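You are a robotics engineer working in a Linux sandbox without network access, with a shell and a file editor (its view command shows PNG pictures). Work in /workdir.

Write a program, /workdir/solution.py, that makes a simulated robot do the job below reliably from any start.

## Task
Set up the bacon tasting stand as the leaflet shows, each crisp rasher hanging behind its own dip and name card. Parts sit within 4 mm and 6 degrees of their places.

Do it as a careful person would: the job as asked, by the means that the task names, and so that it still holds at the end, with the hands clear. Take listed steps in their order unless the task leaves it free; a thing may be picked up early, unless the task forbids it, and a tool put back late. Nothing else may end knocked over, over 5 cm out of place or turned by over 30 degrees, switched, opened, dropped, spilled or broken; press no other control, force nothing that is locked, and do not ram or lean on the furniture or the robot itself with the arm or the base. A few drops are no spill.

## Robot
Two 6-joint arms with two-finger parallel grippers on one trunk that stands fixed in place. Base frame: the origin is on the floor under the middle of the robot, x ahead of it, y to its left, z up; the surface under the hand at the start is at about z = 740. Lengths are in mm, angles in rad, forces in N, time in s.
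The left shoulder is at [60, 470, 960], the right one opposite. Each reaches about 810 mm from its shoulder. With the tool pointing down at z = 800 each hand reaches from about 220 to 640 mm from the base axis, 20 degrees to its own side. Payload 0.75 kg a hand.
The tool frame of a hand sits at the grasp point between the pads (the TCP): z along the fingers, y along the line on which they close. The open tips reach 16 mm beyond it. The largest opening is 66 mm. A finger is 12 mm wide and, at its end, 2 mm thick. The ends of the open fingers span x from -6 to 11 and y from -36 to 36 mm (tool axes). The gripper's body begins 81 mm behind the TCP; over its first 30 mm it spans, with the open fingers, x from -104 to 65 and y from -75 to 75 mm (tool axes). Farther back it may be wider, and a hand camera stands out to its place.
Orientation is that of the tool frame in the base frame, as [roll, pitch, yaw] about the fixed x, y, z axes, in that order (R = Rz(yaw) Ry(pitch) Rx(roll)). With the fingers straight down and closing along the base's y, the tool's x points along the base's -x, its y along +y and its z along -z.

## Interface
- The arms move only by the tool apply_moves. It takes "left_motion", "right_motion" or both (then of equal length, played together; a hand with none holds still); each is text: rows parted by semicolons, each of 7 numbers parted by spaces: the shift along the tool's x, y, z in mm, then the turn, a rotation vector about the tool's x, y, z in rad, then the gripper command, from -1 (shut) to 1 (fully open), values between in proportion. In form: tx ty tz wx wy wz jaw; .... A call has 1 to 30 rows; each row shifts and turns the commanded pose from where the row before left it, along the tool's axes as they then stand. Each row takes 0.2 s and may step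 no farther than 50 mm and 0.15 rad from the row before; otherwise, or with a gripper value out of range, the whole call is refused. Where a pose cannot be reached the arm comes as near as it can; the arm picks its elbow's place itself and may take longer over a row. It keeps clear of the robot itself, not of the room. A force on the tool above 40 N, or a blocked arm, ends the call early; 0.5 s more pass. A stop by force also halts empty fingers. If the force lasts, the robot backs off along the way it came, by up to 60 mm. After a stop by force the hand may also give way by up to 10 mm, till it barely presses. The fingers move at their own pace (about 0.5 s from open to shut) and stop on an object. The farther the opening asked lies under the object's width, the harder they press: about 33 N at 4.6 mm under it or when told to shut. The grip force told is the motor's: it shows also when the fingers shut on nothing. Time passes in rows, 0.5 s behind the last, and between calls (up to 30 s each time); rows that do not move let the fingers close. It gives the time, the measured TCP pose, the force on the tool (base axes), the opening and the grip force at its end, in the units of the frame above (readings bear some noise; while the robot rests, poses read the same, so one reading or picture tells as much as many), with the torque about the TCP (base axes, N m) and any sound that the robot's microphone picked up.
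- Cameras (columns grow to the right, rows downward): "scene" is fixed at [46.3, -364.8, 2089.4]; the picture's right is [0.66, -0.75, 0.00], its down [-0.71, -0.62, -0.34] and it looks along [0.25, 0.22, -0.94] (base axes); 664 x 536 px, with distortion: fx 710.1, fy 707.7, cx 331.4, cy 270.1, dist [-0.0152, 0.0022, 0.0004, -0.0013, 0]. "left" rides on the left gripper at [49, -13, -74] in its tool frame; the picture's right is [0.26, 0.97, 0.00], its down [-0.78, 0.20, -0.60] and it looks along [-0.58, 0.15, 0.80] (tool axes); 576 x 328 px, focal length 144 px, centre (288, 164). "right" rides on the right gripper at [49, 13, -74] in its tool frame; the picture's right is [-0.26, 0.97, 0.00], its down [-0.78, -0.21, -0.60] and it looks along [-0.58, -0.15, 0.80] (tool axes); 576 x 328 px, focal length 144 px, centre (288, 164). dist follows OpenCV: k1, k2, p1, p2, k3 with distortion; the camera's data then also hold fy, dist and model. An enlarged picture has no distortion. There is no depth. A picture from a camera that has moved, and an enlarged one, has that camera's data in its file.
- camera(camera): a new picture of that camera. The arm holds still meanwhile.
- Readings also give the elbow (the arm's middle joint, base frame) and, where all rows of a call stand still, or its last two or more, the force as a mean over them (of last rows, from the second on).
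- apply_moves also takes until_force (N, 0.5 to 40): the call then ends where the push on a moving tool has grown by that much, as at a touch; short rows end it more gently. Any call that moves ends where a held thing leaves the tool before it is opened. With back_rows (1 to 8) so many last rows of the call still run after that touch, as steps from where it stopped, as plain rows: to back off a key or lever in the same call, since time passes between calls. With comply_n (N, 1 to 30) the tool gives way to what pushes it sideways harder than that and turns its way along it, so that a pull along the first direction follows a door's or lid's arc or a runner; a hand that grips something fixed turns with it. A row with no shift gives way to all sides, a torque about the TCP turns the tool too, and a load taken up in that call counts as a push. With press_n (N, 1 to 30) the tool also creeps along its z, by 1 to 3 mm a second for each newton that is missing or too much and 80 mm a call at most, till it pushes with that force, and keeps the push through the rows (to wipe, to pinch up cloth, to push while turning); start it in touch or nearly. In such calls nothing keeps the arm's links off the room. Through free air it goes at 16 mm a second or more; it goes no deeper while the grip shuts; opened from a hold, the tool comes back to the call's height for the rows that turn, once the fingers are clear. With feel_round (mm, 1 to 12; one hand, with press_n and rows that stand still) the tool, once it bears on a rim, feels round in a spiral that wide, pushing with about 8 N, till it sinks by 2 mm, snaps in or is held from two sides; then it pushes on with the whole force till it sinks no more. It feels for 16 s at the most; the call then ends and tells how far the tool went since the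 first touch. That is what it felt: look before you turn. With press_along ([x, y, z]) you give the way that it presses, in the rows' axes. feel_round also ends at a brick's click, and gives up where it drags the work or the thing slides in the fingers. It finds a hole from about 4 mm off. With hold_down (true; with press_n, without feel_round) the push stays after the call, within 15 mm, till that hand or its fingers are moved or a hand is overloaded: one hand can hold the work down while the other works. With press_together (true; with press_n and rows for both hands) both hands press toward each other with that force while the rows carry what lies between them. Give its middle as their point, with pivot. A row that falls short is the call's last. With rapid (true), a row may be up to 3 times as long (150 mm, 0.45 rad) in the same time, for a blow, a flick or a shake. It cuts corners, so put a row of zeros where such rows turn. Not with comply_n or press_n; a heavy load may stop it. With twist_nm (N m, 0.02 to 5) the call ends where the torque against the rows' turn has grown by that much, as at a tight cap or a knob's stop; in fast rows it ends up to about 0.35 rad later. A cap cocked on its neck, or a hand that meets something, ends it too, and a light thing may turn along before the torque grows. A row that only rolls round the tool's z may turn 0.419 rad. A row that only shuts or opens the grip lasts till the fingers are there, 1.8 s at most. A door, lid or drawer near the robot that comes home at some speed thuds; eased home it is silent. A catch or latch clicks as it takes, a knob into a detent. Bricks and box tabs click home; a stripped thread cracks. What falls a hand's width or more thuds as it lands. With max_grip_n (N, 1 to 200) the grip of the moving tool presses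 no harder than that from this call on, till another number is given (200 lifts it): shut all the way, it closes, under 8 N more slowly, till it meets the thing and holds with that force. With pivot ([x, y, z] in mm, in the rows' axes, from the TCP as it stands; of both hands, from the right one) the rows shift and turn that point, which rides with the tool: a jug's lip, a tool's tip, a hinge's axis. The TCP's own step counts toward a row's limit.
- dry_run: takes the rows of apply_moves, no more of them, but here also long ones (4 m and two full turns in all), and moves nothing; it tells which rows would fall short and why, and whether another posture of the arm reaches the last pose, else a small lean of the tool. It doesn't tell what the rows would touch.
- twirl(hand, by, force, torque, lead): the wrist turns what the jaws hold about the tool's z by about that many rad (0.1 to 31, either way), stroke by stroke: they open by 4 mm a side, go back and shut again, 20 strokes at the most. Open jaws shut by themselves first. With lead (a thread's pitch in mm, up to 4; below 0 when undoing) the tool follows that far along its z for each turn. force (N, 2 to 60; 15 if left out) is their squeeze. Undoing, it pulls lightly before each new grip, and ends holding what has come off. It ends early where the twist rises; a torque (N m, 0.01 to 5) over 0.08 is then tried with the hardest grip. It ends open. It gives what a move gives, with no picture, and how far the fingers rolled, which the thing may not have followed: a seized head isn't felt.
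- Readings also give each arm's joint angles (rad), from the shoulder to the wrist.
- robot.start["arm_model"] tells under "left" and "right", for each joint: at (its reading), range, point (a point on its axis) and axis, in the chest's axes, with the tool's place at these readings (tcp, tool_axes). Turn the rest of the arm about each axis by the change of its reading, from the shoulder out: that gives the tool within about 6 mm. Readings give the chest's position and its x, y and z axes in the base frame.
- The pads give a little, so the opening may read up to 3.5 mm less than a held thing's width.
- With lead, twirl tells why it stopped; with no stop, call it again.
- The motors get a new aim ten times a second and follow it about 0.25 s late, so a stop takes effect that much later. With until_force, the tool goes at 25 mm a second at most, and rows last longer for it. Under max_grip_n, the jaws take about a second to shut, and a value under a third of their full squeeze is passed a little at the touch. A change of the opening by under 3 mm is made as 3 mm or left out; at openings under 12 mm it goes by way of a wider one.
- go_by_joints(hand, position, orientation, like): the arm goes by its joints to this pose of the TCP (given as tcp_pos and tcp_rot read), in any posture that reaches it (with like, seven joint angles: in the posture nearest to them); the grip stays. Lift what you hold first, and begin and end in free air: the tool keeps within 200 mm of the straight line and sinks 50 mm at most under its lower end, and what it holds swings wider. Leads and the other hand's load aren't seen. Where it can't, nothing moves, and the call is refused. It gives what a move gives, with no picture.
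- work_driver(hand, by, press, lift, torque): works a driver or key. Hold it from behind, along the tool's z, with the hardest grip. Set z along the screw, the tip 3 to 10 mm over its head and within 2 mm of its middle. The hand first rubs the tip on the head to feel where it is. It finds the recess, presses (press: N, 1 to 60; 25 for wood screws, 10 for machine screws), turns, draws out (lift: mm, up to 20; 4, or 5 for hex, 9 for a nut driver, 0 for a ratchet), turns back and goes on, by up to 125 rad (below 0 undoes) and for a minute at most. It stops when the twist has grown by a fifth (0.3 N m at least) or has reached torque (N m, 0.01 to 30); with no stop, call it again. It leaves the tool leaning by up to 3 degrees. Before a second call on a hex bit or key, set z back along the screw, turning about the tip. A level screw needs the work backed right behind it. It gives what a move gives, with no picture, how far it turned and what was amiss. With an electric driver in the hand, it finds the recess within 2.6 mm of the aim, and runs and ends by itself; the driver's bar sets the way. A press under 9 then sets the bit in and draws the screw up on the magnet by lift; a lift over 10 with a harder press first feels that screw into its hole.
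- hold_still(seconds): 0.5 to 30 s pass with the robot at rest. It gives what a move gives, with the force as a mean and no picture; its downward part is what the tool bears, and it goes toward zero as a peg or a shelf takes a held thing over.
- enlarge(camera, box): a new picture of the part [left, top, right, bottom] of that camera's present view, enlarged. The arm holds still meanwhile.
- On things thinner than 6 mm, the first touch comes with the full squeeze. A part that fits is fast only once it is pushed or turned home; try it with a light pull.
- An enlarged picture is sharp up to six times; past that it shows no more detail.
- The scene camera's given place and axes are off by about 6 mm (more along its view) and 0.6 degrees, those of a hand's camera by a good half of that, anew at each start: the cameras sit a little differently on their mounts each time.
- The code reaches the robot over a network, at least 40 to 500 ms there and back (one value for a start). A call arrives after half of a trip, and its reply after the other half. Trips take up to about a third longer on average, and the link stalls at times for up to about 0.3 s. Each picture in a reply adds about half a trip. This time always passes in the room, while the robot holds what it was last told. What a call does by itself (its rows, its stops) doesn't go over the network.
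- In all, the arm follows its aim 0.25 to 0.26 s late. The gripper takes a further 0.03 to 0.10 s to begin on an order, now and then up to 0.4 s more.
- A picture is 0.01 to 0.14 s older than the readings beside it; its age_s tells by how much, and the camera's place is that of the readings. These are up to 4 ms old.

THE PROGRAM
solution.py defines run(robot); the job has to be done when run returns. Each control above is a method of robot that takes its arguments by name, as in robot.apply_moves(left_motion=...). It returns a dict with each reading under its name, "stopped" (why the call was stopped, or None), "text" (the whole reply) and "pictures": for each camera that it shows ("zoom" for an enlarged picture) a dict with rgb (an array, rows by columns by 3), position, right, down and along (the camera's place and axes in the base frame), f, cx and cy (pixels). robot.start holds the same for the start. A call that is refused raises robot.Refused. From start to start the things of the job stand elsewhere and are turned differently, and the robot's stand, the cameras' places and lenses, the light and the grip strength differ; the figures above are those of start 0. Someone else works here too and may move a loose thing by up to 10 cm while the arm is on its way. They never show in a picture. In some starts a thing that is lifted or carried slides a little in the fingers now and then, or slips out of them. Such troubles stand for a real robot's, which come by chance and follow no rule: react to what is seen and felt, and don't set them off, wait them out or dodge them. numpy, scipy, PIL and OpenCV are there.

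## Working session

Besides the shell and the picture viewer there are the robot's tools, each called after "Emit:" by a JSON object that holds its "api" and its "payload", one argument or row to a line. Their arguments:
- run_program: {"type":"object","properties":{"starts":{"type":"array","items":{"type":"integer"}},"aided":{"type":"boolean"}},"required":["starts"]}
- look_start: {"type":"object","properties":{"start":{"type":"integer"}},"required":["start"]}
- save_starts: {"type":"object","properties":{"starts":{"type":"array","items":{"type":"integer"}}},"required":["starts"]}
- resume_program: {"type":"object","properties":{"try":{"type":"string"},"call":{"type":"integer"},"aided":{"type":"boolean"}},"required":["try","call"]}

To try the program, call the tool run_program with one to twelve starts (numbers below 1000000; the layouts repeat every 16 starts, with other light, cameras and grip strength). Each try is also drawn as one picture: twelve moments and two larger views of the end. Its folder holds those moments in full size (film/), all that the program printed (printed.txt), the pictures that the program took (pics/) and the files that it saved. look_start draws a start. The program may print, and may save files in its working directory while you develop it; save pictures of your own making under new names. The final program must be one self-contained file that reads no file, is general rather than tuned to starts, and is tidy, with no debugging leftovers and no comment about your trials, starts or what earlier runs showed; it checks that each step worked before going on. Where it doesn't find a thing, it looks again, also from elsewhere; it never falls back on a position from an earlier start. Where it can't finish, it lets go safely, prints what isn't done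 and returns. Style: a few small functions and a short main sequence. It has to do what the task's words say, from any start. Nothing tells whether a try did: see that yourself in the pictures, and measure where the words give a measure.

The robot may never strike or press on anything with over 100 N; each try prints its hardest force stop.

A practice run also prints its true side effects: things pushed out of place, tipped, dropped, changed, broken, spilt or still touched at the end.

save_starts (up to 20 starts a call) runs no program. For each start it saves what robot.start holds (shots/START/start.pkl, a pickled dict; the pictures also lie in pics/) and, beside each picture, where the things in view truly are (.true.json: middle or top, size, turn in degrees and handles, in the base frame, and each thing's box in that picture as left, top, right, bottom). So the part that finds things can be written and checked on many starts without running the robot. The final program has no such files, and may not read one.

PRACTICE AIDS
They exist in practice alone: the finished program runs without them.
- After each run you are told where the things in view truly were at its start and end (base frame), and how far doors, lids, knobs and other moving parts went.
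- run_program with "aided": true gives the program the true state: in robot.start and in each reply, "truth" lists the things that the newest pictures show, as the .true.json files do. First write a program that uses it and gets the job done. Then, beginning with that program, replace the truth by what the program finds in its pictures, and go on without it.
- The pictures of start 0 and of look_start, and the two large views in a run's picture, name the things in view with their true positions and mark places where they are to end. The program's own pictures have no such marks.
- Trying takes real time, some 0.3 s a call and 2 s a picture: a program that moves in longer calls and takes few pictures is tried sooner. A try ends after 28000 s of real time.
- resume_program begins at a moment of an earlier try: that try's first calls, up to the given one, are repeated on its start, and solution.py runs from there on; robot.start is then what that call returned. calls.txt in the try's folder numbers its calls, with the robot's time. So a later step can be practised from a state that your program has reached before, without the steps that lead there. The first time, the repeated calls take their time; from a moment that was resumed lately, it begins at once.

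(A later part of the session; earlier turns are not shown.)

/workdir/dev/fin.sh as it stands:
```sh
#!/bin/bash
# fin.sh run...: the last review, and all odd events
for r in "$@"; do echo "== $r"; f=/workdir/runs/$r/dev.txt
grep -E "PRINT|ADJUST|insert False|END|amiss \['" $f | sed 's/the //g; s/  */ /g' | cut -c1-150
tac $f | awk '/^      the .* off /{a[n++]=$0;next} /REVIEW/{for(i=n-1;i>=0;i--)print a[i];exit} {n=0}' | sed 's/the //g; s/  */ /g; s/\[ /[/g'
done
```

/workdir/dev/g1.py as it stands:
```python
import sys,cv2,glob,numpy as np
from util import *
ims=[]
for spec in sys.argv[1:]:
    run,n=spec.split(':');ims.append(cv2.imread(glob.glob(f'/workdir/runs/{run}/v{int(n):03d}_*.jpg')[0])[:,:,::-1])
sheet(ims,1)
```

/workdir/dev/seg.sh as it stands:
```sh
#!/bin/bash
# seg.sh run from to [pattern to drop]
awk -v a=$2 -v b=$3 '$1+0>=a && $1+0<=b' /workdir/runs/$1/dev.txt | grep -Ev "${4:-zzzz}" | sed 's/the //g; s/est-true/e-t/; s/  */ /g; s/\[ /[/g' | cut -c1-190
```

Emit:
{"api": "run_program", "payload": {
  "starts": [21,22,23,25],
  "aided": true
}}

```text
start 21: the program ran to its end; ended at 1467 s after 591 calls; force stops 0; side effects: none; picture: runs/032_start21/film.png
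truly, at the start (base frame, mm): walnut tasting stand middle [465.0, -71.0, 758.0], turned -86.0 degrees; brass post middle [271.0, 188.0, 829.0], turned -108.0 degrees; brass post middle [254.0, 137.0, 829.0], turned -108.0 degrees; bacon rail middle [257.0, -144.0, 747.0], turned -88.0 degrees; crisp maple rasher middle [436.0, -436.0, 815.0], turned -9.0 degrees; mustard cup middle [456.0, 317.0, 758.0], turned 115.0 degrees; maple name card middle [488.0, 200.0, 774.0], turned -85.0 degrees; crisp pepper rasher middle [314.0, -417.0, 815.0], turned -9.0 degrees; barbecue sauce cup middle [659.0, 304.0, 758.0], turned -157.0 degrees; pepper name card middle [392.0, 191.0, 774.0], turned -85.0 degrees; crisp chilli rasher middle [497.0, -446.0, 815.0], turned -9.0 degrees; ketchup cup middle [340.0, 295.0, 758.0], turned -67.0 degrees; chilli name card middle [440.0, 196.0, 774.0], turned -85.0 degrees; crisp herb rasher middle [375.0, -426.0, 815.0], turned -9.0 degrees; herb dip cup middle [581.0, 260.0, 758.0], turned 108.0 degrees; herb name card middle [344.0, 187.0, 774.0], turned -85.0 degrees
truly, at the end (base frame, mm): walnut tasting stand middle [465.0, -70.0, 758.0], turned -86.0 degrees; brass post middle [527.0, -235.0, 833.0], turned -74.0 degrees; brass post middle [503.0, 101.0, 833.0], turned -87.0 degrees; bacon rail middle [515.0, -67.0, 905.0], turned -86.0 degrees; crisp maple rasher middle [506.0, 52.0, 871.0], turned 96.0 degrees; mustard cup middle [444.0, 47.0, 766.0], turned 88.0 degrees; maple name card middle [389.0, 43.0, 784.0], turned -86.0 degrees; crisp pepper rasher middle [511.0, -26.0, 871.0], turned 96.0 degrees; barbecue sauce cup middle [450.0, -32.0, 766.0], turned 177.0 degrees; pepper name card middle [395.0, -37.0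, 784.0], turned -86.0 degrees; crisp chilli rasher middle [518.0, -106.0, 871.0], turned 95.0 degrees; ketchup cup middle [456.0, -112.0, 766.0], turned -33.0 degrees; chilli name card middle [401.0, -116.0, 784.0], turned -86.0 degrees; crisp herb rasher middle [523.0, -185.0, 871.0], turned 93.0 degrees; herb dip cup middle [461.0, -191.0, 766.0], turned 41.0 degrees; herb name card middle [406.0, -195.0, 784.0], turned -87.0 degrees
1371 adjust the maple rasher
1424 adjust the chilli rasher
1466 the stand is set up

start 22: the program ran to its end; ended at 962 s after 407 calls; force stops 0; side effects: none; picture: runs/032_start22/film.png
truly, at the start (base frame, mm): walnut tasting stand middle [448.0, -246.0, 758.0], turned -103.0 degrees; brass post middle [244.0, 60.0, 829.0], turned -90.0 degrees; brass post middle [243.0, 6.0, 829.0], turned -90.0 degrees; bacon rail middle [287.0, -266.0, 747.0], turned -92.0 degrees; crisp maple rasher middle [472.0, -575.0, 815.0], turned 19.0 degrees; mustard cup middle [322.0, 95.0, 758.0], turned 161.0 degrees; maple name card middle [555.0, 65.0, 774.0], turned -107.0 degrees; crisp pepper rasher middle [355.0, -615.0, 815.0], turned 19.0 degrees; barbecue sauce cup middle [460.0, 199.0, 758.0], turned 31.0 degrees; pepper name card middle [463.0, 94.0, 774.0], turned -107.0 degrees; crisp chilli rasher middle [531.0, -555.0, 815.0], turned 19.0 degrees; ketchup cup middle [248.0, 202.0, 758.0], turned -89.0 degrees; chilli name card middle [509.0, 80.0, 774.0], turned -107.0 degrees; crisp herb rasher middle [414.0, -595.0, 815.0], turned 19.0 degrees; herb dip cup middle [655.0, 142.0, 758.0], turned -66.0 degrees; herb name card middle [418.0, 109.0, 774.0], turned -107.0 degrees
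truly, at the end (base frame, mm): walnut tasting stand middle [448.0, -246.0, 758.0], turned -103.0 degrees; brass post middle [244.0, 60.0, 829.0], turned -90.0 degrees; brass post middle [243.0, 6.0, 829.0], turned -90.0 degrees; bacon rail middle [287.0, -266.0, 747.0], turned -92.0 degrees; crisp maple rasher middle [472.0, -575.0, 815.0], turned 19.0 degrees; mustard cup middle [464.0, -127.0, 766.0], turned 59.0 degrees; maple name card middle [557.0, 66.0, 774.0], turned -107.0 degrees; crisp pepper rasher middle [355.0, -615.0, 815.0], turned 19.0 degrees; barbecue sauce cup middle [445.0, -204.0, 766.0], turned -27.0 degrees; pepper name card middle [391.0, -191.0, 784.0], turned -103.0 degrees; crisp chilli rasher middle [531.0, -555.0, 815.0], turned 19.0 degrees; ketchup cup middle [428.0, -281.0, 766.0], turned -41.0 degrees; chilli name card middle [511.0, 80.0, 774.0], turned -107.0 degrees; crisp herb rasher middle [414.0, -595.0, 815.0], turned 19.0 degrees; herb dip cup middle [410.0, -360.0, 766.0], turned -169.0 degrees; herb name card middle [356.0, -349.0, 784.0], turned -103.0 degrees
772 no hand can bring the chilli card to its place
849 the maple card is not where it was
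861 no hand can bring the chilli card to its place
877 the maple card is not where it was
889 no hand can bring the chilli card to its place
912 the fingers did not close on the maple card
925 no hand can bring the chilli card to its place
947 the fingers did not close on the maple card
960 gave up on the chilli card, the maple card
960 not done: the maple card, the chilli card, the first post, the second post, the rail, the maple rasher, the pepper rasher, the chilli rasher, the herb rasher

start 23: the program ran to its end; ended at 1561 s after 664 calls; force stops 0; side effects: none; picture: runs/032_start23/film.png
truly, at the start (base frame, mm): walnut tasting stand middle [467.0, -104.0, 758.0], turned -90.0 degrees; brass post middle [304.0, 197.0, 829.0], turned -65.0 degrees; brass post middle [326.0, 147.0, 829.0], turned -65.0 degrees; bacon rail middle [320.0, -157.0, 747.0], turned -82.0 degrees; crisp maple rasher middle [590.0, -415.0, 815.0], turned 15.0 degrees; mustard cup middle [304.0, 321.0, 758.0], turned -120.0 degrees; maple name card middle [562.0, 217.0, 774.0], turned -85.0 degrees; crisp pepper rasher middle [470.0, -446.0, 815.0], turned 15.0 degrees; barbecue sauce cup middle [645.0, 209.0, 758.0], turned -3.0 degrees; pepper name card middle [467.0, 209.0, 774.0], turned -85.0 degrees; crisp chilli rasher middle [650.0, -399.0, 815.0], turned 15.0 degrees; ketchup cup middle [530.0, 313.0, 758.0], turned 62.0 degrees; chilli name card middle [515.0, 213.0, 774.0], turned -85.0 degrees; crisp herb rasher middle [530.0, -431.0, 815.0], turned 15.0 degrees; herb dip cup middle [645.0, 119.0, 758.0], turned -68.0 degrees; herb name card middle [419.0, 205.0, 774.0], turned -85.0 degrees
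truly, at the end (base frame, mm): walnut tasting stand middle [467.0, -104.0, 758.0], turned -90.0 degrees; brass post middle [518.0, -272.0, 833.0], turned -43.0 degrees; brass post middle [517.0, 64.0, 833.0], turned -56.0 degrees; bacon rail middle [518.0, -104.0, 905.0], turned -90.0 degrees; crisp maple rasher middle [518.0, 14.0, 871.0], turned 89.0 degrees; mustard cup middle [456.0, 16.0, 766.0], turned 136.0 degrees; maple name card middle [400.0, 18.0, 788.0], turned -90.0 degrees; crisp pepper rasher middle [519.0, -65.0, 871.0], turned 90.0 degrees; barbecue sauce cup middle [456.0, -65.0, 766.0], turned -17.0 degrees; pepper name card middle [399.0, -65.0, 784.0], turned -90.0 degrees; crisp chilli rasher middle [518.0, -145.0, 871.0], turned 90.0 degrees; ketchup cup middle [456.0, -144.0, 766.0], turned 33.0 degrees; chilli name card middle [400.0, -145.0, 784.0], turned -90.0 degrees; crisp herb rasher middle [517.0, -226.0, 871.0], turned 89.0 degrees; herb dip cup middle [457.0, -224.0, 766.0], turned -97.0 degrees; herb name card middle [400.0, -225.0, 784.0], turned -90.0 degrees
1519 adjust the maple rasher
1560 the stand is set up

start 25: the program ran to its end; ended at 1016 s after 395 calls; force stops 0; side effects: none; picture: runs/032_start25/film.png
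truly, at the start (base frame, mm): walnut tasting stand middle [448.0, -116.0, 758.0], turned -93.0 degrees; brass post middle [300.0, 206.0, 829.0], turned -71.0 degrees; brass post middle [317.0, 155.0, 829.0], turned -71.0 degrees; bacon rail middle [289.0, -90.0, 747.0], turned -97.0 degrees; crisp maple rasher middle [472.0, -422.0, 815.0], turned 21.0 degrees; mustard cup middle [605.0, 22.0, 758.0], turned 91.0 degrees; maple name card middle [650.0, 200.0, 774.0], turned -89.0 degrees; crisp pepper rasher middle [357.0, -467.0, 815.0], turned 21.0 degrees; barbecue sauce cup middle [543.0, 357.0, 758.0], turned 107.0 degrees; pepper name card middle [554.0, 199.0, 774.0], turned -89.0 degrees; crisp chilli rasher middle [530.0, -399.0, 815.0], turned 21.0 degrees; ketchup cup middle [435.0, 265.0, 758.0], turned -77.0 degrees; chilli name card middle [602.0, 200.0, 774.0], turned -89.0 degrees; crisp herb rasher middle [415.0, -444.0, 815.0], turned 21.0 degrees; herb dip cup middle [382.0, 345.0, 758.0], turned -122.0 degrees; herb name card middle [506.0, 199.0, 774.0], turned -89.0 degrees
truly, at the end (base frame, mm): walnut tasting stand middle [449.0, -116.0, 758.0], turned -93.0 degrees; brass post middle [300.0, 206.0, 829.0], turned -71.0 degrees; brass post middle [317.0, 155.0, 829.0], turned -71.0 degrees; bacon rail middle [289.0, -90.0, 747.0], turned -97.0 degrees; crisp maple rasher middle [472.0, -422.0, 815.0], turned 21.0 degrees; mustard cup middle [443.0, 4.0, 766.0], turned 118.0 degrees; maple name card middle [648.0, 200.0, 774.0], turned -90.0 degrees; crisp pepper rasher middle [357.0, -467.0, 815.0], turned 21.0 degrees; barbecue sauce cup middle [439.0, -77.0, 766.0], turned 105.0 degrees; pepper name card middle [383.0, -72.0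, 784.0], turned -93.0 degrees; crisp chilli rasher middle [530.0, -399.0, 815.0], turned 21.0 degrees; ketchup cup middle [436.0, -155.0, 766.0], turned -94.0 degrees; chilli name card middle [379.0, -154.0, 784.0], turned -93.0 degrees; crisp herb rasher middle [415.0, -444.0, 815.0], turned 21.0 degrees; herb dip cup middle [432.0, -236.0, 766.0], turned 161.0 degrees; herb name card middle [376.0, -234.0, 784.0], turned -93.0 degrees
578 no hand can bring the maple cup to its place
897 no hand can bring the maple card to its place
977 no hand can bring the maple card to its place
996 no hand can bring the maple card to its place
996 no hand can bring the maple card to its place
996 no hand can bring the maple card to its place
996 no hand can bring the maple card to its place
996 no hand can bring the maple card to its place
996 gave up on the maple card
996 not done: the maple card, the first post, the second post, the rail, the maple rasher, the pepper rasher, the chilli rasher, the herb rasher
```

```bash
cd /workdir/dev; ./fin.sh 032_start21 032_start23; ./seg.sh 032_start22 600 960 'move z'
```

```text
== 032_start21
1209.5 #486 insert False 0 (array([ 0. , -0.8, 6.9]), 'gap', 20.0)
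1355.4 #548 REVIEW v060_review amiss ['maple rasher', 'chilli rasher'] stand [0. 0. 0.] 
1371.1 #552 ADJUST maple rasher off [-2.4 0.8 -0.3] lean 0.3
1424.5 #572 ADJUST chilli rasher off [ 2.9 0.8 -0.1] lean 1.6
1466.4 #591 PRINT stand is set up
1466.4 #591 END cpu 112
 rail off [0. 0. 0.] lean 1.1 true [0.6 0.1 0. ]/0 
 maple rasher off [-0.3 0.9 -0.3] lean 0.3 true [1.2 -0.4 0. ]/0 
 pepper rasher off [-1.5 0.3 -0.3] lean 0.5 true [-0.6 -1. 0. ]/0 
 chilli rasher off [0.3 0.8 -0.1] lean 1.5 true [-0.3 0.3 0. ]/1 
 herb rasher off [-1.4 0.1 -0.3] lean 0.2 true [-1.2 -0.3 0. ]/0
== 032_start23
 678.7 #281 insert False 0 (array([ 1.7, -5.2, 12.6]), 'gap', 0.6)
 692.9 #288 insert False 1.5 (array([ 2.4, -3. , 13.2]), 'gap', 0.6)
 781.3 #325 insert False 0 (array([ 3. , 3.1, 11.6]), 'gap', 0.6)
 798.8 #334 insert False 1.5 (array([ 4.3, -0.4, 10.5]), 'gap', 1.0)
1119.0 #474 insert False 0 (array([ 5. , 3.6, 29. ]), 'gap', 12.8)
1503.5 #641 REVIEW v068_review amiss ['maple rasher'] stand [-0. 0. 0.] 
1518.7 #645 ADJUST maple rasher off [ 4.9 -0. -0.1] lean 2.3
1560.1 #664 PRINT stand is set up
1560.1 #664 END cpu 112
 rail off [0. 0. 0.] lean 1.0 true [0.2 1. 0. ]/0 
 maple rasher off [0.9 1. 0.2] lean 0.5 true [2.2 1.4 0. ]/0 
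 pepper rasher off [0.4 1.4 0.1] lean 1.6 true [1.2 2.1 0. ]/0 
 chilli rasher off [1.3 0.6 0.1] lean 1.7 true [1.2 0.9 0. ]/0 
 herb rasher off [1. -0. -0.1] lean 0.1 true [2.1 -0.4 0. ]/0
 614.3 #245 fit pepper cup 0.95 [-0.4 1.7 -0.6] [-0. -0. 0.]
 614.3 #245 inspect pepper cup v015_inspect_pepper_cup e-t [-2.4 -2.3 -0.6] yaw 0.0 tilt 0 off [-183.2 -137.4 -6.7] lean 0.3
 614.3 #245 TAKE pepper cup right corner 0 tilt 0 lean 0 slope 0.0 cost 0.1 at [350. 0. 740.] on None cpu 86
 626.7 #251 PUT pepper cup right corner 0 tilt 0 lean 0 slope 0.0 cost 0.0 at [440.7 -208.4 747.1] on stand
 632.3 #254 fit pepper cup 0.96 [-1.3 -0.4 -0.2] [0. -0.5 -0. ]
 632.3 #254 hold gap 44.7 e-t [-4.6 -4.4 -0.4] yaw 0.0 tilt 0
 632.3 #254 fit stand 0.80 [0.3 0.1 -1.1] [0.3 -0. -0.1]
 632.3 #254 aim e-t [-5.1 -4.4 -1. ] yaw -0.3 tilt 0 v016_aim_pepper_cup
 643.5 #259 insert True 0 (array([1.1, 1.3, 1. ]), 'gap', 44.7)
 650.8 #265 fit stand 0.77 [0. 0.2 -0.9] [0.4 0.1 -0.1]
 650.8 #265 fit pepper cup 0.95 [-0.4 0.5 0.6] [-0.1 0. -0. ]
 650.8 #265 inspect pepper cup v017_inspect_pepper_cup e-t [-3.9 -4.3 -0.2] yaw 0.0 tilt 0 off [-0.4 0.5 0.6] lean 0.1
 660.7 #269 fit maple cup 0.79 [0.6 0.2 -0.7] [0.1 -0.2 0. ]
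 660.7 #269 inspect maple cup v018_inspect_maple_cup e-t [-0.5 -2.1 -0.7] yaw 0.0 tilt 0 off [-185.9 -185.3 -7.1] lean 0.2
 660.7 #269 TAKE maple cup right corner 0 tilt 43 lean 0 slope 0.0 cost 1.8 at [321. 92.7 740. ] on None cpu 87
 671.2 #274 PUT maple cup right corner 0 tilt 43 lean 0 slope 0.0 cost 1.8 at [459.1 -130.7 747.3] on stand
 680.6 #278 fit maple cup 0.80 [-0.2 -0.3 -0.2] [0.2 0.7 -0.1]
 680.6 #278 hold gap 44.7 e-t [-3.6 -4.2 0.5] yaw 0.0 tilt 1
 680.6 #278 fit stand 0.72 [-0.6 1. -0.3] [0.1 -0.1 -0.2]
 680.6 #278 aim e-t [-4.2 -3.7 -0.2] yaw -0.4 tilt 0 v019_aim_maple_cup
 691.8 #283 insert True 0 (array([0.1, -1. , 1. ]), 'gap', 44.7)
 699.0 #289 fit stand 0.65 [0.1 -0.2 -0. ] [0.1 0. 0. ]
 699.0 #289 fit maple cup 0.95 [-0. 1.6 0.3] [0.1 -0. 0. ]
 699.0 #289 inspect maple cup v020_inspect_maple_cup e-t [-4.1 -3.9 0.3] yaw 0.0 tilt 0 off [-0. 1.6 0.3] lean 0.1
 712.3 #293 fit stand 0.98 [0.2 -0.1 -0. ] [-0. 0. -0.]
 712.3 #293 fit maple cup 0.92 [0.1 1.2 0.1] [-0.1 0.1 0. ]
 712.3 #293 fit pepper cup 0.95 [-0.3 0.2 -0. ] [-0. -0.1 0. ]
 712.3 #293 fit chilli cup 0.96 [-1.1 0.2 0.1] [0.1 -0.2 -0. ]
 712.3 #293 fit herb cup 0.93 [-0.1 -0.5 0.1] [0.2 0. -0. ]
 712.3 #293 REVIEW v021_review amiss [] stand [0. -0. 0.] 
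 730.5 #298 fit card holder 0.82 [1.1 -1.3 -2.4] [-0.1 0.2 -0.1]
 730.5 #298 fit herb card 0.93 [-0.1 -0.3 0.6] [-0.3 -0.2 0.2]
 730.5 #298 inspect herb card v022_inspect_herb_card e-t [0.1 -4.4 -1.8] yaw -1.0 tilt 0 off [-459.8 -37.1 -11.8] lean 0.4
 730.5 #298 TAKE herb card right corner 0 tilt 35 lean 0 slope 0.0 cost 1.5 at [418. 104.8 749.6] on card holder cpu 89
 743.2 #304 PUT herb card right corner -28 tilt 35 lean 0 slope 0.0 cost 1.7 at [349.2 -351.5 762. ] on stand
 753.3 #308 fit herb card 0.94 [-0.2 -0.4 -0.3] [-0.1 -0.2 -0. ]
 753.3 #308 hold gap 0.9 e-t [-5.9 -2.9 -1.1] yaw -0.9 tilt 1
 753.3 #308 fit stand 0.79 [-0.1 0.4 -0.4] [0.2 0.1 -0.1]
 753.3 #308 aim e-t [-4.5 -4.4 0.1] yaw -0.3 tilt 0 v023_aim_herb_card
 764.7 #312 insert True 0 (array([0.7, -0. , -0.4]), 'gap', 0.9)
 772.4 #318 fit stand 0.60 [-0.3 0.5 -0.5] [0.2 0.2 -0.1]
 772.4 #318 fit herb card 0.91 [0.4 0.2 0.3] [-0. 0.1 0.4]
 772.4 #318 inspect herb card v024_inspect_herb_card e-t [-6.2 -2.9 -0.2] yaw 0.1 tilt 0 off [0.4 0.2 0.3] lean 0.2
 772.4 #318 PRINT no hand can bring chilli card to its place
 785.0 #324 SURVEY v025_survey lost [] 
 804.0 #329 fit card holder 0.70 [1.2 -0.5 -3.2] [0.2 -0.5 -0. ]
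 804.0 #329 fit pepper card 0.92 [0.1 -1.1 1.1] [-0.3 0.1 0.4]
 804.0 #329 inspect pepper card v026_inspect_pepper_card e-t [0.2 -4.4 -2.1] yaw -0.5 tilt 0 off [-295.6 10.9 -12.1] lean 0.4
 804.0 #329 TAKE pepper card right corner 0 tilt 35 lean 0 slope 0.0 cost 2.1 at [463.2 90. 748.8] on card holder cpu 92
 817.2 #335 PUT pepper card right corner 28 tilt 35 lean 0 slope 0.0 cost 2.4 at [386. -195.6 762. ] on stand
 824.0 #338 fit pepper card 0.94 [2.7 -0.1 0.2] [-0. 2.4 -0.4]
 824.0 #338 hold gap 0.9 e-t [-4.5 -3.6 0.3] yaw -0.6 tilt 4
 824.0 #338 fit stand 0.76 [-0. 0.1 -0.5] [0.2 0. -0.1]
 824.0 #338 aim e-t [-4.9 -4.2 -0.3] yaw -0.3 tilt 0 v027_aim_pepper_card
 835.4 #342 insert True 0 (array([1., 2., 1.]), 'gap', 0.9)
 843.1 #348 fit stand 0.64 [-0.2 0.6 0.1] [-0.1 0.2 -0.3]
 843.1 #348 fit pepper card 0.89 [0.6 -0.5 -1.3] [0.8 -0.1 -0.3]
 843.1 #348 inspect pepper card v028_inspect_pepper_card e-t [-5.2 -4.9 -1.2] yaw -0.8 tilt 0 off [0.6 -0.5 -1.3] lean 0.8
 849.3 #351 fit stand 0.62 [-0.7 -0.2 -1.3] [0.3 -0. -0.1]
 849.3 #351 fit maple card 0.12 [1.9 0.3 -0. ] [-2.4 0.3 -0.1]
 849.3 #351 inspect maple card v029_inspect_maple_card e-t [-189.4 -338.7 8.7] yaw 3.7 tilt 0 off [160. 0. -0.] lean 0.0
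 849.3 #351 PRINT maple card is not where it was
 861.3 #357 SURVEY v030_survey lost [] 
 861.3 #357 PRINT no hand can bring chilli card to its place
 861.3 #361 SURVEY v031_survey lost [] 
 876.8 #365 fit stand 0.63 [-0.4 -0. -1.4] [0.2 -0. -0.1]
 876.8 #365 fit maple card 0.17 [1.8 0.3 -0. ] [-1.4 0.2 0. ]
 876.8 #365 inspect maple card v032_inspect_maple_card e-t [-189.3 -339. 8.6] yaw 3.7 tilt 0 off [160. 0. 0.] lean 0.0
 876.8 #365 PRINT maple card is not where it was
 889.1 #371 SURVEY v033_survey lost [] 
 889.1 #371 PRINT no hand can bring chilli card to its place
 889.1 #375 SURVEY v034_survey lost [] 
 904.5 #379 fit stand 0.68 [-0.3 -0.2 -1.1] [0.2 -0. -0. ]
 904.5 #379 fit maple card 0.16 [1.5 -0.4 -0. ] [1.1 -0.1 0.9]
 904.5 #379 inspect maple card v035_inspect_maple_card e-t [-199.6 -340.1 9. ] yaw 3.9 tilt 0 off [163.2 -5. 0.6] lean 12.2
 904.5 #379 TAKE maple card right corner 0 tilt 0 lean 0 slope 0.0 cost 0.4 at [367.6 -273.1 760.9] on stand cpu 99
 911.5 #382 PRINT fingers did not close on maple card
 924.9 #389 SURVEY v036_survey lost [] 
 924.9 #389 PRINT no hand can bring chilli card to its place
 924.9 #393 SURVEY v037_survey lost [] 
 940.1 #397 fit stand 0.67 [-0.6 0.4 -1.6] [0.1 0.1 -0.1]
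 940.1 #397 fit maple card 0.13 [1.8 0.4 0. ] [-0.2 -0.1 -0. ]
 940.1 #397 inspect maple card v038_inspect_maple_card e-t [-198.9 -339.9 8.1] yaw 3.8 tilt 0 off [163.2 -5.3 0.1] lean 11.3
 940.1 #397 TAKE maple card right corner 0 tilt 0 lean 0 slope 0.0 cost 0.4 at [368.3 -273. 760.4] on stand cpu 101
 946.9 #400 PRINT fingers did not close on maple card
```

```bash
cd /workdir/dev; ./seg.sh 032_start25 560 1000 'move z|fit '; echo; grep -n "maple card" ../runs/032_start23/dev.txt | cut -c1-200 | sed 's/the //g; s/  */ /g' | head -40
```

```text
 569.9 #213 insert True 0 (array([1. , 0.9, 1. ]), 'gap', 44.6)
 578.2 #219 inspect chilli cup v017_inspect_chilli_cup e-t [3.5 -8.4 0.5] yaw 0.0 tilt 0 off [-0.5 1.5 0.8] lean 0.3
 578.2 #219 PRINT no hand can bring maple cup to its place
 595.0 #225 SURVEY v018_survey lost [] 
 618.2 #230 inspect maple cup v019_inspect_maple_cup e-t [7.7 -13. 0.6] yaw 0.0 tilt 0 off [-23.8 162.2 -7.4] lean 0.0
 618.2 #230 TAKE maple cup left corner 0 tilt 43 lean 0 slope 0.0 cost 4.3 at [613.1 10.7 740. ] on None cpu 82
 632.7 #236 PUT maple cup left corner 0 tilt 43 lean 0 slope 0.0 cost 1.7 at [449.2 -3.4 748. ] on stand
 638.7 #239 hold gap 44.6 e-t [5.9 -8.4 0.4] yaw 0.0 tilt 1
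 638.7 #239 aim e-t [5.4 -8.4 -0.9] yaw -0.8 tilt 0 v020_aim_maple_cup
 651.5 #244 insert False 0 (array([0.4, -2.5, 13.7]), 'gap', 44.6)
 656.6 #248 hold gap 44.6 e-t [6.4 -7.7 0.5] yaw 0.0 tilt 0
 656.6 #248 aim e-t [4.5 -8.2 -0.9] yaw -0.9 tilt 0 v021_aim_maple_cup
 669.6 #253 insert True 1.5 (array([0.1, -0.6, 1.7]), 'gap', 44.6)
 677.8 #259 inspect maple cup v022_inspect_maple_cup e-t [6.9 -8.6 0.5] yaw 0.0 tilt 0 off [0.9 -0. 0.9] lean 0.2
 695.5 #264 REVIEW v023_review amiss [] stand [0. 0. 0.] 
 710.1 #268 inspect herb card v024_inspect_herb_card e-t [12.9 -10.1 0.2] yaw -1.9 tilt 0 off [-436.8 112.3 -9.8] lean 0.2
 710.1 #268 TAKE herb card left corner 0 tilt 0 lean 0 slope 0.0 cost 0.5 at [518.9 189.1 751.9] on card holder cpu 84
 722.8 #273 PUT herb card left corner -28 tilt 0 lean 0 slope 0.0 cost 1.0 at [393.3 0.5 762. ] on stand
 728.4 #276 hold gap 0.9 e-t [7.2 -7.1 0.5] yaw -2.6 tilt 0
 728.4 #276 aim e-t [3.4 -8.4 -0.4] yaw -1.1 tilt 0 v025_aim_herb_card
 747.2 #283 insert True 0 (array([-0.5, -1.6, 1.6]), 'gap', 0.9)
 755.9 #289 inspect herb card v026_inspect_herb_card e-t [7.4 -6.2 -0.3] yaw -2.0 tilt 0 off [-239.3 -0. 0.6] lean 0.2
 788.7 #297 inspect herb card v027_inspect_herb_card e-t [8.2 -6. -0. ] yaw -1.0 tilt 0 off [-239.3 0.3 0.3] lean 0.6
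 788.7 #297 TAKE herb card right corner 0 tilt 0 lean 0 slope 0.0 cost 0.9 at [393.9 0.7 761.7] on stand cpu 86
 799.3 #301 PUT herb card right corner -28 tilt 0 lean 0 slope 0.0 cost 0.4 at [377.4 -238.8 761.3] on stand
 806.5 #304 hold gap 0.9 e-t [1.6 -7. 0.6] yaw -1.5 tilt 0
 806.5 #304 aim e-t [4. -8.2 0.1] yaw -1.0 tilt 0 v028_aim_herb_card
 819.3 #308 insert True 0 (array([-0.2, -0.6, 0.6]), 'gap', 0.9)
 827.9 #314 inspect herb card v029_inspect_herb_card e-t [1.4 -5.9 -0.2] yaw -0.7 tilt 0 off [1. 0.2 0.3] lean 0.5
 855.1 #320 inspect chilli card v030_inspect_chilli_card e-t [14. -13.7 0.5] yaw -1.8 tilt 0 off [-361. 208.4 -9.6] lean 0.2
 855.1 #320 TAKE chilli card left corner 0 tilt 40 lean 0 slope 0.0 cost 3.1 at [615.5 185.8 752.2] on card holder cpu 87
 866.2 #324 PUT chilli card left corner -28 tilt 40 lean 0 slope 0.0 cost 3.0 at [382.8 -159.2 761.5] on stand
 875.3 #328 hold gap 0.7 e-t [2.7 -7.4 0.2] yaw -1.1 tilt 0
 875.3 #328 aim e-t [2.8 -9.4 -0.5] yaw -1.1 tilt 0 v031_aim_chilli_card
 888.2 #332 insert True 0 (array([-0.2, -1.3, 1. ]), 'gap', 0.9)
 896.8 #338 inspect chilli card v032_inspect_chilli_card e-t [2.1 -5.5 -0.3] yaw -1.1 tilt 0 off [0.8 -0. 0.3] lean 0.5
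 896.8 #338 PRINT no hand can bring maple card to its place
 917.4 #345 SURVEY v033_survey lost [] 
 933.3 #349 inspect pepper card v034_inspect_pepper_card e-t [13.3 -11.2 -0.3] yaw -1.1 tilt 0 off [-278.9 158.3 -10.3] lean 0.1
 933.3 #349 TAKE pepper card left corner 0 tilt 28 lean 0 slope 0.0 cost 1.5 at [564.8 187.4 751.2] on card holder cpu 90
 944.4 #353 PUT pepper card left corner -28 tilt 28 lean 0 slope 0.0 cost 1.5 at [387.8 -79.4 762. ] on stand
 953.4 #357 hold gap 0.9 e-t [4.7 -7.1 -0.1] yaw -1.1 tilt 0
 953.4 #357 aim e-t [3.3 -7.9 -0.4] yaw -1.0 tilt 0 v035_aim_pepper_card
 968.2 #362 insert True 0 (array([-0.2, -0.6, 1.8]), 'gap', 0.9)
 976.9 #368 inspect pepper card v036_inspect_pepper_card e-t [3.7 -4.2 -2.6] yaw -0.9 tilt 0 off [-2.9 -0.6 -1.5] lean 0.7
 976.9 #368 PRINT no hand can bring maple card to its place
 996.0 #375 SURVEY v037_survey lost [] 
 996.0 #375 PRINT no hand can bring maple card to its place
 996.0 #379 SURVEY v038_survey lost [] 
 996.0 #379 PRINT no hand can bring maple card to its place
 996.0 #383 SURVEY v039_survey lost [] 
 996.0 #383 PRINT no hand can bring maple card to its place
 996.0 #387 SURVEY v040_survey lost [] 
 996.0 #387 PRINT no hand can bring maple card to its place
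 996.0 #391 SURVEY v041_survey lost [] 
 996.0 #391 PRINT no hand can bring maple card to its place
 996.0 #395 SURVEY v042_survey lost [] 
 996.0 #395 PRINT gave up on maple card
 996.0 #395 PRINT not done: maple card, first post, second post, rail, maple rasher, pepper rasher, chilli rasher, herb rasher
 996.0 #395 END cpu 97

319: 947.6 #403 fit maple card 0.93 [-0.8 -0.1 -0.4] [ 0.6 0.4 -0.1]
320: 947.6 #403 inspect maple card v037_inspect_maple_card est-true [-3.5 5.5 -0.2] yaw 1.0 tilt 0 off [-199.5 164.8 -10.1] lean 0.6
321: 947.6 #403 TAKE maple card left corner 0 tilt 0 lean 0 slope 0.0 cost 0.5 at [559.2 223.1 752.2] on card holder cpu 90
325: 956.9 #407 PUT maple card left corner -28 tilt 0 lean 0 slope 0.0 cost 0.3 at [398.2 19.9 761.6] on stand
326: 962.9 #410 fit maple card 0.93 [-0.7 0.3 -0. ] [-0.6 -0.7 -0.2]
339: 985.4 #422 fit maple card 0.62 [-1.4 1.6 1. ] [ 0.8 0.9 -1. ]
340: 985.4 #422 inspect maple card v039_inspect_maple_card est-true [ 0.5 2.2 -3.6] yaw -0.1 tilt 9 off [-1.4 1.6 1. ] lean 1.2
346:1000.8 #427 fit maple card 0.69 [-2.2 -1.2 0.3] [-3.7 0.2 0.2]
351: maple card off [-2.2 -1.2 0.3] lean 3.7 true [-3.1 2. 4. ]/9 
452:1221.1 #519 fit maple card 0.70 [-2.3 -1.1 0.3] [-3.6 0.2 0.1]
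489:1289.3 #549 fit maple card 0.69 [-2.1 -1.3 0.2] [-3.9 0.3 0.3]
594:1503.5 #641 fit maple card 0.71 [-2. -1.3 0.2] [-3.8 0.3 0.3]
631:1560.1 #664 fit maple card 0.72 [-2. -1.3 0.2] [-3.8 0.3 0.3]
```

```bash
cd /workdir/dev; ./seg.sh 032_start23 660 1002 'fit .* cup'; python g1.py 032_start23:38 032_start23:39 032_start23:40
```

```text
 662.4 #274 move z 823 miss [-0.6 0. -1.3] [0. 0. 0.1] strain -0.63
 662.4 #274 PUT herb card left corner -28 tilt 0 lean 0 slope 0.0 cost 0.3 at [398.2 19.2 762. ] on stand
 667.6 #277 fit herb card 0.88 [-0.7 -0.1 -0.4] [0.7 0.3 0.2]
 667.6 #277 hold gap 0.6 e-t [-0.8 5.1 0.2] yaw 0.8 tilt 0
 667.6 #277 fit stand 0.92 [-0.1 -0.1 -0.6] [0.2 -0. -0.1]
 667.6 #277 aim e-t [0.9 4.3 -0.3] yaw 0.8 tilt 0 v022_aim_herb_card
 672.8 #279 move z 824 miss [-1.9 -1.8 0.1] [-0.2 0.1 -0.1] strain -0.39
 674.5 #280 move z 824 miss [0.3 0.2 -0.1] [-0. -0. 0.1] strain -0.39
 678.7 #281 insert False 0 (array([1.7, -5.2, 12.6]), 'gap', 0.6)
 680.8 #282 move z 831 miss [-0.1 -0.5 0.6] [-0.1 0.1 0.1] strain -0.29
 683.3 #285 fit herb card 0.93 [-0. -0. -0.2] [0.3 0.8 0.5]
 683.3 #285 hold gap 0.6 e-t [-0.9 4.5 0.5] yaw 0.5 tilt 2
 683.3 #285 fit stand 0.93 [-0. -0.1 -0.7] [0.2 -0. -0.1]
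 683.3 #285 aim e-t [0.9 4.2 -0.4] yaw 0.8 tilt 0 v023_aim_herb_card
 688.5 #287 move z 824 miss [0.4 -0.5 0.8] [-0.2 -0.3 -0.3] strain -0.41
 692.9 #288 insert False 1.5 (array([2.4, -3. , 13.2]), 'gap', 0.6)
 695.0 #289 move z 830 miss [0. -1.5 2.7] [-0.2 0.1 0.1] strain -0.31
 697.4 #292 fit herb card 0.93 [0.2 -0. -0.1] [-0.1 1.4 0.1]
 697.4 #292 hold gap 0.6 e-t [-0.9 3.9 -0.1] yaw -0.1 tilt 2
 697.4 #292 fit stand 0.92 [-0.1 -0.1 -0.8] [0.2 -0. -0.1]
 697.4 #292 aim e-t [0.9 4.3 -0.5] yaw 0.8 tilt 0 v024_aim_herb_card
 702.9 #294 move z 823 miss [0.3 -0.1 1.5] [-0. -0. 0.] strain -0.41
 704.6 #295 move z 823 miss [-0.8 0.3 -0. ] [0.1 0.2 -0.2] strain -0.41
 710.6 #297 move z 804 miss [-0.9 -1.6 4.8] [-0.2 0. -0.1] strain -0.28
 710.6 #297 insert True -1.5 (array([-0.9, -3.1, 2.3]), 'gap', 0.6)
 712.4 #298 move z 809 miss [-0.1 -0.4 0.1] [-0. -0.1 -0. ] strain -0.29
 716.2 #300 move z 841 miss [-0.8 -2.5 -1.8] [-0.2 0.1 -0.1] strain -0.34
 718.3 #301 move z 841 miss [-0.4 0.7 -2.1] [0.2 0.1 -0.1] strain -0.40
 718.3 #303 fit stand 0.78 [0.3 0.3 -0.4] [0.1 -0. 0. ]
 718.3 #303 fit herb card 0.93 [1.4 0.1 0.3] [-0.3 0.1 -0.2]
 718.3 #303 inspect herb card v025_inspect_herb_card e-t [-0.2 3.5 -0.1] yaw -0.2 tilt 0 off [-238.6 0.1 0.3] lean 0.3
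 749.1 #311 fit stand 0.80 [-0.1 0.7 -0.4] [0.1 0. -0.1]
 749.1 #311 fit herb card 0.94 [1.1 0.4 0.3] [-0.1 0.1 0.7]
 749.1 #311 inspect herb card v026_inspect_herb_card e-t [0.3 4.1 -0.1] yaw 0.6 tilt 0 off [-238.9 0.4 0.3] lean 0.2
 749.1 #311 TAKE herb card right corner 0 tilt 15 lean 0 slope 0.0 cost 0.8 at [398.9 19.3 761.6] on stand cpu 86
 752.0 #312 move z 841 miss [2.4 -0.3 0.9] [0.2 -0.4 -0.4] strain -0.33
 754.1 #313 move z 809 miss [0.1 -3.1 -3.5] [-0.7 0.1 0.1] strain -0.29
 756.0 #314 move z 809 miss [2. -0.3 2.4] [0.1 -0.4 0. ] strain -0.29
 757.7 #315 move z 809 miss [-0.3 -1. 1.5] [-0.1 0.1 0. ] strain -0.29
 761.8 #317 move z 833 miss [-0. 0.6 3.9] [-0. -0.1 0.3] strain -0.32
 761.8 #317 PUT herb card right corner -28 tilt 15 lean 0 slope 0.0 cost 1.0 at [402.6 -220.6 761.5] on stand
 768.5 #320 fit herb card 0.94 [0.3 -0.1 -0.3] [-0.2 0.4 -0.1]
 768.5 #320 hold gap 0.6 e-t [2.9 4.1 -0.6] yaw 1.2 tilt 1
 768.5 #320 fit stand 0.89 [0.2 0.2 -0.3] [0.1 0. 0.1]
 768.5 #320 aim e-t [1.3 4.3 -0. ] yaw 1.0 tilt 0 v027_aim_herb_card
 773.7 #322 move z 827 miss [1.6 1. 0.4] [0. -0.5 0. ] strain -0.45
 775.5 #323 move z 827 miss [0.7 1.1 0.6] [0.2 -0.2 -0.2] strain -0.45
 777.2 #324 move z 827 miss [-0.4 0.7 0.1] [0.2 -0. -0.2] strain -0.45
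 781.3 #325 insert False 0 (array([3. , 3.1, 11.6]), 'gap', 0.6)
 783.4 #326 move z 834 miss [-2.5 -1.7 -0.8] [-0.2 0.3 0. ] strain -0.51
 785.8 #329 fit herb card 0.94 [-0.1 -0. -0.3] [0. 1.1 0. ]
 785.8 #329 hold gap 0.6 e-t [2.7 4.4 0.2] yaw 1.1 tilt 1
 785.8 #329 fit stand 0.91 [-0.1 0.3 -0.1] [0.1 0. 0.1]
 785.8 #329 aim e-t [1.3 4.5 0.2] yaw 1.0 tilt 0 v028_aim_herb_card
 791.1 #331 move z 826 miss [2.2 1. 0.3] [0.1 -0.6 -0.2] strain -0.45
 792.9 #332 move z 826 miss [-0.7 0.9 0.3] [0.3 0.2 0. ] strain -0.45
 794.6 #333 move z 826 miss [-0.1 -0.4 -0.1] [-0. 0. -0.1] strain -0.45
 798.8 #334 insert False 1.5 (array([4.3, -0.4, 10.5]), 'gap', 1.0)
 800.9 #335 move z 834 miss [1. -0.8 -0.3] [-0. -0.3 0.2] strain -0.50
 803.3 #338 fit herb card 0.95 [-0.5 -0.1 -0.5] [-0.1 1.1 -0. ]
 803.3 #338 hold gap 0.6 e-t [2.9 4.2 -0.6] yaw 0.9 tilt 1
 803.3 #338 fit stand 0.90 [0.2 0.2 -0.2] [0.1 0.1 0.1]
 803.3 #338 aim e-t [1.2 4.3 0.1] yaw 1.0 tilt 0 v029_aim_herb_card
 808.5 #340 move z 826 miss [2.6 -0.9 1.1] [-0.1 -0.4 -0.2] strain -0.44
 810.2 #341 move z 826 miss [-1.1 0.8 -0.9] [0. 0.1 0.1] strain -0.44
 812.0 #342 move z 826 miss [1.1 -0.6 -0.4] [-0.1 -0.1 -0.1] strain -0.44
 813.7 #343 move z 826 miss [-1.9 -1. -0.2] [-0.1 0.3 0. ] strain -0.44
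 819.7 #345 move z 807 miss [0.1 0.1 1.7] [0.2 0.3 0.2] strain -0.42
 819.7 #345 insert True -1.5 (array([0.1, 1.6, -0.8]), 'gap', 1.0)
 821.4 #346 move z 808 miss [-0.4 0.3 0.1] [0.1 0.1 0. ] strain -0.43
 826.1 #348 move z 841 miss [2. 1.7 0.6] [0.2 -0.1 0.1] strain -0.51
 828.2 #349 move z 841 miss [0.6 -0.4 -1.5] [0. 0. -0.1] strain -0.46
 828.2 #351 fit stand 0.65 [-0.7 0.6 -0.2] [0. -0. -0.2]
 828.2 #351 fit herb card 0.91 [0.2 0.1 0.4] [-0.1 -0. 0.5]
 828.2 #351 inspect herb card v030_inspect_herb_card e-t [3. 4.8 0.2] yaw 1.3 tilt 0 off [0.2 0.1 0.4] lean 0.1
 852.4 #357 fit card holder 0.73 [-0.7 0.5 -0.4] [-0.4 -0.3 0. ]
 852.4 #357 fit chilli card 0.91 [0.5 -0.6 0.5] [0.3 0.3 -0.3]
 852.4 #357 inspect chilli card v031_inspect_chilli_card e-t [-3.5 6.2 0.1] yaw 0.2 tilt 0 off [-357.7 114.6 -9.5] lean 0.1
 852.4 #357 TAKE chilli card left corner 0 tilt 40 lean 0 slope 0.0 cost 1.8 at [511.1 218.6 751.6] on card holder cpu 88
 855.4 #358 move z 828 miss [-1.6 -0.9 -1.5] [0.1 0.3 -0.1] strain -0.54
 857.5 #359 move z 797 miss [-0.6 0.2 -0.8] [0.2 0. -0.2] strain -0.50
 861.7 #361 move z 821 miss [-0.4 0. -0.3] [-0.1 0.1 -0. ] strain -0.53
 861.7 #361 PUT chilli card left corner -28 tilt 40 lean 0 slope 0.0 cost 2.4 at [401.7 -140.1 761.8] on stand
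 870.1 #365 fit chilli card 0.95 [-0.9 0.1 -0.3] [0.3 -0.1 -0. ]
 870.1 #365 hold gap 0.6 e-t [1.2 4.9 -0.7] yaw 0.9 tilt 0
 870.1 #365 fit stand 0.85 [-0.6 -0.1 -1.1] [0.2 0. -0. ]
 870.1 #365 aim e-t [1.2 4.9 -0.8] yaw 0.9 tilt 0 v032_aim_chilli_card
 875.5 #367 move z 817 miss [1.9 -0.1 2. ] [0. -0.4 -0. ] strain -0.22
 877.3 #368 move z 817 miss [0.6 0.9 1.1] [0.3 -0. -0.1] strain -0.22
 879.0 #369 move z 817 miss [0.7 -0.6 0.6] [-0. -0.1 0. ] strain -0.22
 880.7 #370 move z 817 miss [1.1 -0.1 -0.4] [0.1 -0.3 -0. ] strain -0.22
 886.9 #372 move z 801 miss [-0.5 -0.7 4.6] [-0.2 0. -0.3] strain -0.15
 886.9 #372 insert True 0 (array([-0.5, -0.7, 2.1]), 'gap', 0.6)
 888.7 #373 move z 806 miss [-0.2 -0.6 -0.3] [-0.3 0.1 0.2] strain -0.16
 892.5 #375 move z 837 miss [-0.9 0.2 0.8] [-0.3 0.1 0. ] strain -0.21
 894.6 #376 move z 837 miss [0.1 0.8 -1.4] [0.2 -0. 0.1] strain -0.28
 894.6 #378 fit stand 0.66 [-0.4 0.5 -1. ] [0.1 -0.1 0. ]
 894.6 #378 fit chilli card 0.73 [-0.1 0.1 -0.1] [0.3 0. -0. ]
 894.6 #378 inspect chilli card v033_inspect_chilli_card e-t [0.9 5.7 -2.1] yaw 1.0 tilt 0 off [-1.1 0. -1.1] lean 1.1
 902.3 #381 fit card holder 0.71 [-0.3 0.1 -0.4] [-0.1 -0.5 -0.2]
 902.3 #381 fit pepper card 0.89 [0.4 -0.1 0.5] [0.1 0.3 -0.2]
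 902.3 #381 inspect pepper card v034_inspect_pepper_card e-t [-3.2 4.8 0.1] yaw 0.1 tilt 0 off [-274.1 68.3 -8.7] lean 0.2
 902.3 #381 TAKE pepper card left corner 0 tilt 28 lean 0 slope 0.0 cost 1.4 at [463.7 214.4 751.6] on card holder cpu 89
 905.2 #382 move z 830 miss [-0.6 -1.7 -1.3] [-0. 0.2 -0.1] strain -0.43
 907.3 #383 move z 798 miss [1.6 0.9 -0.4] [-0.2 0.1 0.3] strain -0.37
 909.0 #384 move z 798 miss [1.2 2.1 -0.9] [0.2 -0. -0. ] strain -0.37
 910.8 #385 move z 798 miss [0.8 1.8 -0.8] [0.2 0. -0. ] strain -0.37
 912.5 #386 move z 798 miss [1.3 -0.5 0.3] [-0.2 -0.2 0. ] strain -0.37
 916.5 #388 move z 822 miss [-0.3 0.4 1.3] [-0.1 -0.4 -0.5] strain -0.42
 916.5 #388 PUT pepper card left corner -28 tilt 28 lean 0 slope 0.0 cost 1.2 at [400. -60.4 761. ] on stand
 923.0 #391 fit pepper card 0.92 [-0.5 0.1 -0.5] [0.3 0.3 -0.1]
 923.0 #391 hold gap 0.6 e-t [-0. 5.3 -0.4] yaw 1.0 tilt 0
 923.0 #391 fit stand 0.82 [-0.5 0.1 -0.5] [0.1 0.1 0.1]
 923.0 #391 aim e-t [1.3 5. -0.4] yaw 1.0 tilt 0 v035_aim_pepper_card
 932.3 #394 move z 805 miss [-0.6 -1.5 4. ] [-0.3 -0.1 -0.2] strain -0.29
 932.3 #394 insert True 0 (array([-0.6, -1.5, 1.5]), 'gap', 0.6)
 934.0 #395 move z 809 miss [-0.8 0.8 -0.2] [0.2 0.2 -0.1] strain -0.29
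 937.9 #397 move z 840 miss [-2. 0.5 1.4] [-0. 0.3 -0.3] strain -0.34
 940.0 #398 move z 839 miss [2.2 0.6 0.6] [0.1 -0.1 -0.2] strain -0.40
 940.0 #400 fit stand 0.69 [-0.6 0.1 -0.5] [0. 0.1 0.1]
 940.0 #400 fit pepper card 0.74 [0.3 -0.4 0.3] [2.5 -0.1 -0.4]
 940.0 #400 inspect pepper card v036_inspect_pepper_card e-t [0.3 4.6 -0.3] yaw 0.6 tilt 3 off [0.3 -0.4 0.3] lean 2.5
 947.6 #403 fit card holder 0.79 [-0.8 0.2 0.2] [-0.3 0.1 -0.4]
 947.6 #403 fit maple card 0.93 [-0.8 -0.1 -0.4] [0.6 0.4 -0.1]
 947.6 #403 inspect maple card v037_inspect_maple_card e-t [-3.5 5.5 -0.2] yaw 1.0 tilt 0 off [-199.5 164.8 -10.1] lean 0.6
 947.6 #403 TAKE maple card left corner 0 tilt 0 lean 0 slope 0.0 cost 0.5 at [559.2 223.1 752.2] on card holder cpu 90
 950.5 #404 move z 832 miss [-0.2 -1.6 0.5] [-0.1 0.3 0.3] strain -0.31
 952.6 #405 move z 799 miss [-0.1 0.5 -0.7] [-0.1 -0.1 -0.3] strain -0.26
 956.9 #407 move z 823 miss [0.8 0.3 -2.6] [-0.1 -0.1 0.1] strain -0.30
 956.9 #407 PUT maple card left corner -28 tilt 0 lean 0 slope 0.0 cost 0.3 at [398.2 19.9 761.6] on stand
 962.9 #410 fit maple card 0.93 [-0.7 0.3 -0. ] [-0.6 -0.7 -0.2]
 962.9 #410 hold gap 0.6 e-t [-0.1 3.7 -0.7] yaw 1.4 tilt 0
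 962.9 #410 fit stand 0.93 [-0.1 0.2 -0.9] [0.2 -0. -0.1]
 962.9 #410 aim e-t [1.2 4.3 -0.6] yaw 0.9 tilt 0 v038_aim_maple_card
 968.0 #412 move z 825 miss [1.6 -0.4 0.7] [-0.1 -0.3 0.1] strain -0.38
 969.8 #413 move z 825 miss [-1.2 -0.3 0.4] [-0.2 0.3 -0.2] strain -0.38
 971.5 #414 move z 825 miss [0.7 -0.1 0.6] [-0.1 -0.1 -0. ] strain -0.38
 977.8 #416 move z 805 miss [0.3 -1.5 6.4] [-0.2 -0.2 -0. ] strain -0.24
 977.8 #416 insert True 0 (array([0.3, -1.5, 3.9]), 'gap', 0.6)
 979.5 #417 move z 811 miss [-0.2 -0.1 0.2] [0. 0. -0.] strain -0.24
 983.3 #419 move z 841 miss [-0.5 -0.9 0.7] [-0. -0.2 -0.1] strain -0.28
 985.4 #420 move z 841 miss [0.7 0.4 2. ] [-0.1 0. 0.2] strain -0.35
 985.4 #422 fit stand 0.78 [0.1 0. -0.5] [0.1 -0. -0. ]
 985.4 #422 fit maple card 0.62 [-1.4 1.6 1. ] [0.8 0.9 -1. ]
 985.4 #422 inspect maple card v039_inspect_maple_card e-t [0.5 2.2 -3.6] yaw -0.1 tilt 9 off [-1.4 1.6 1. ] lean 1.2
1000.8 #427 fit stand 0.96 [-0. 0.2 0. ] [0. 0. 0.]
1000.8 #427 fit maple card 0.69 [-2.2 -1.2 0.3] [-3.7 0.2 0.2]
1000.8 #427 fit pepper card 0.82 [0.1 -0.1 -0. ] [0.1 0.1 0.1]
1000.8 #427 fit chilli card 0.85 [0.1 -0.1 0. ] [-0.6 0.1 0.3]
1000.8 #427 fit herb card 0.79 [-0.1 0.2 0.1] [-0.4 -0.1 0.4]
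1000.8 #427 REVIEW v040_review amiss [] stand [0. 0. 0.] 
```

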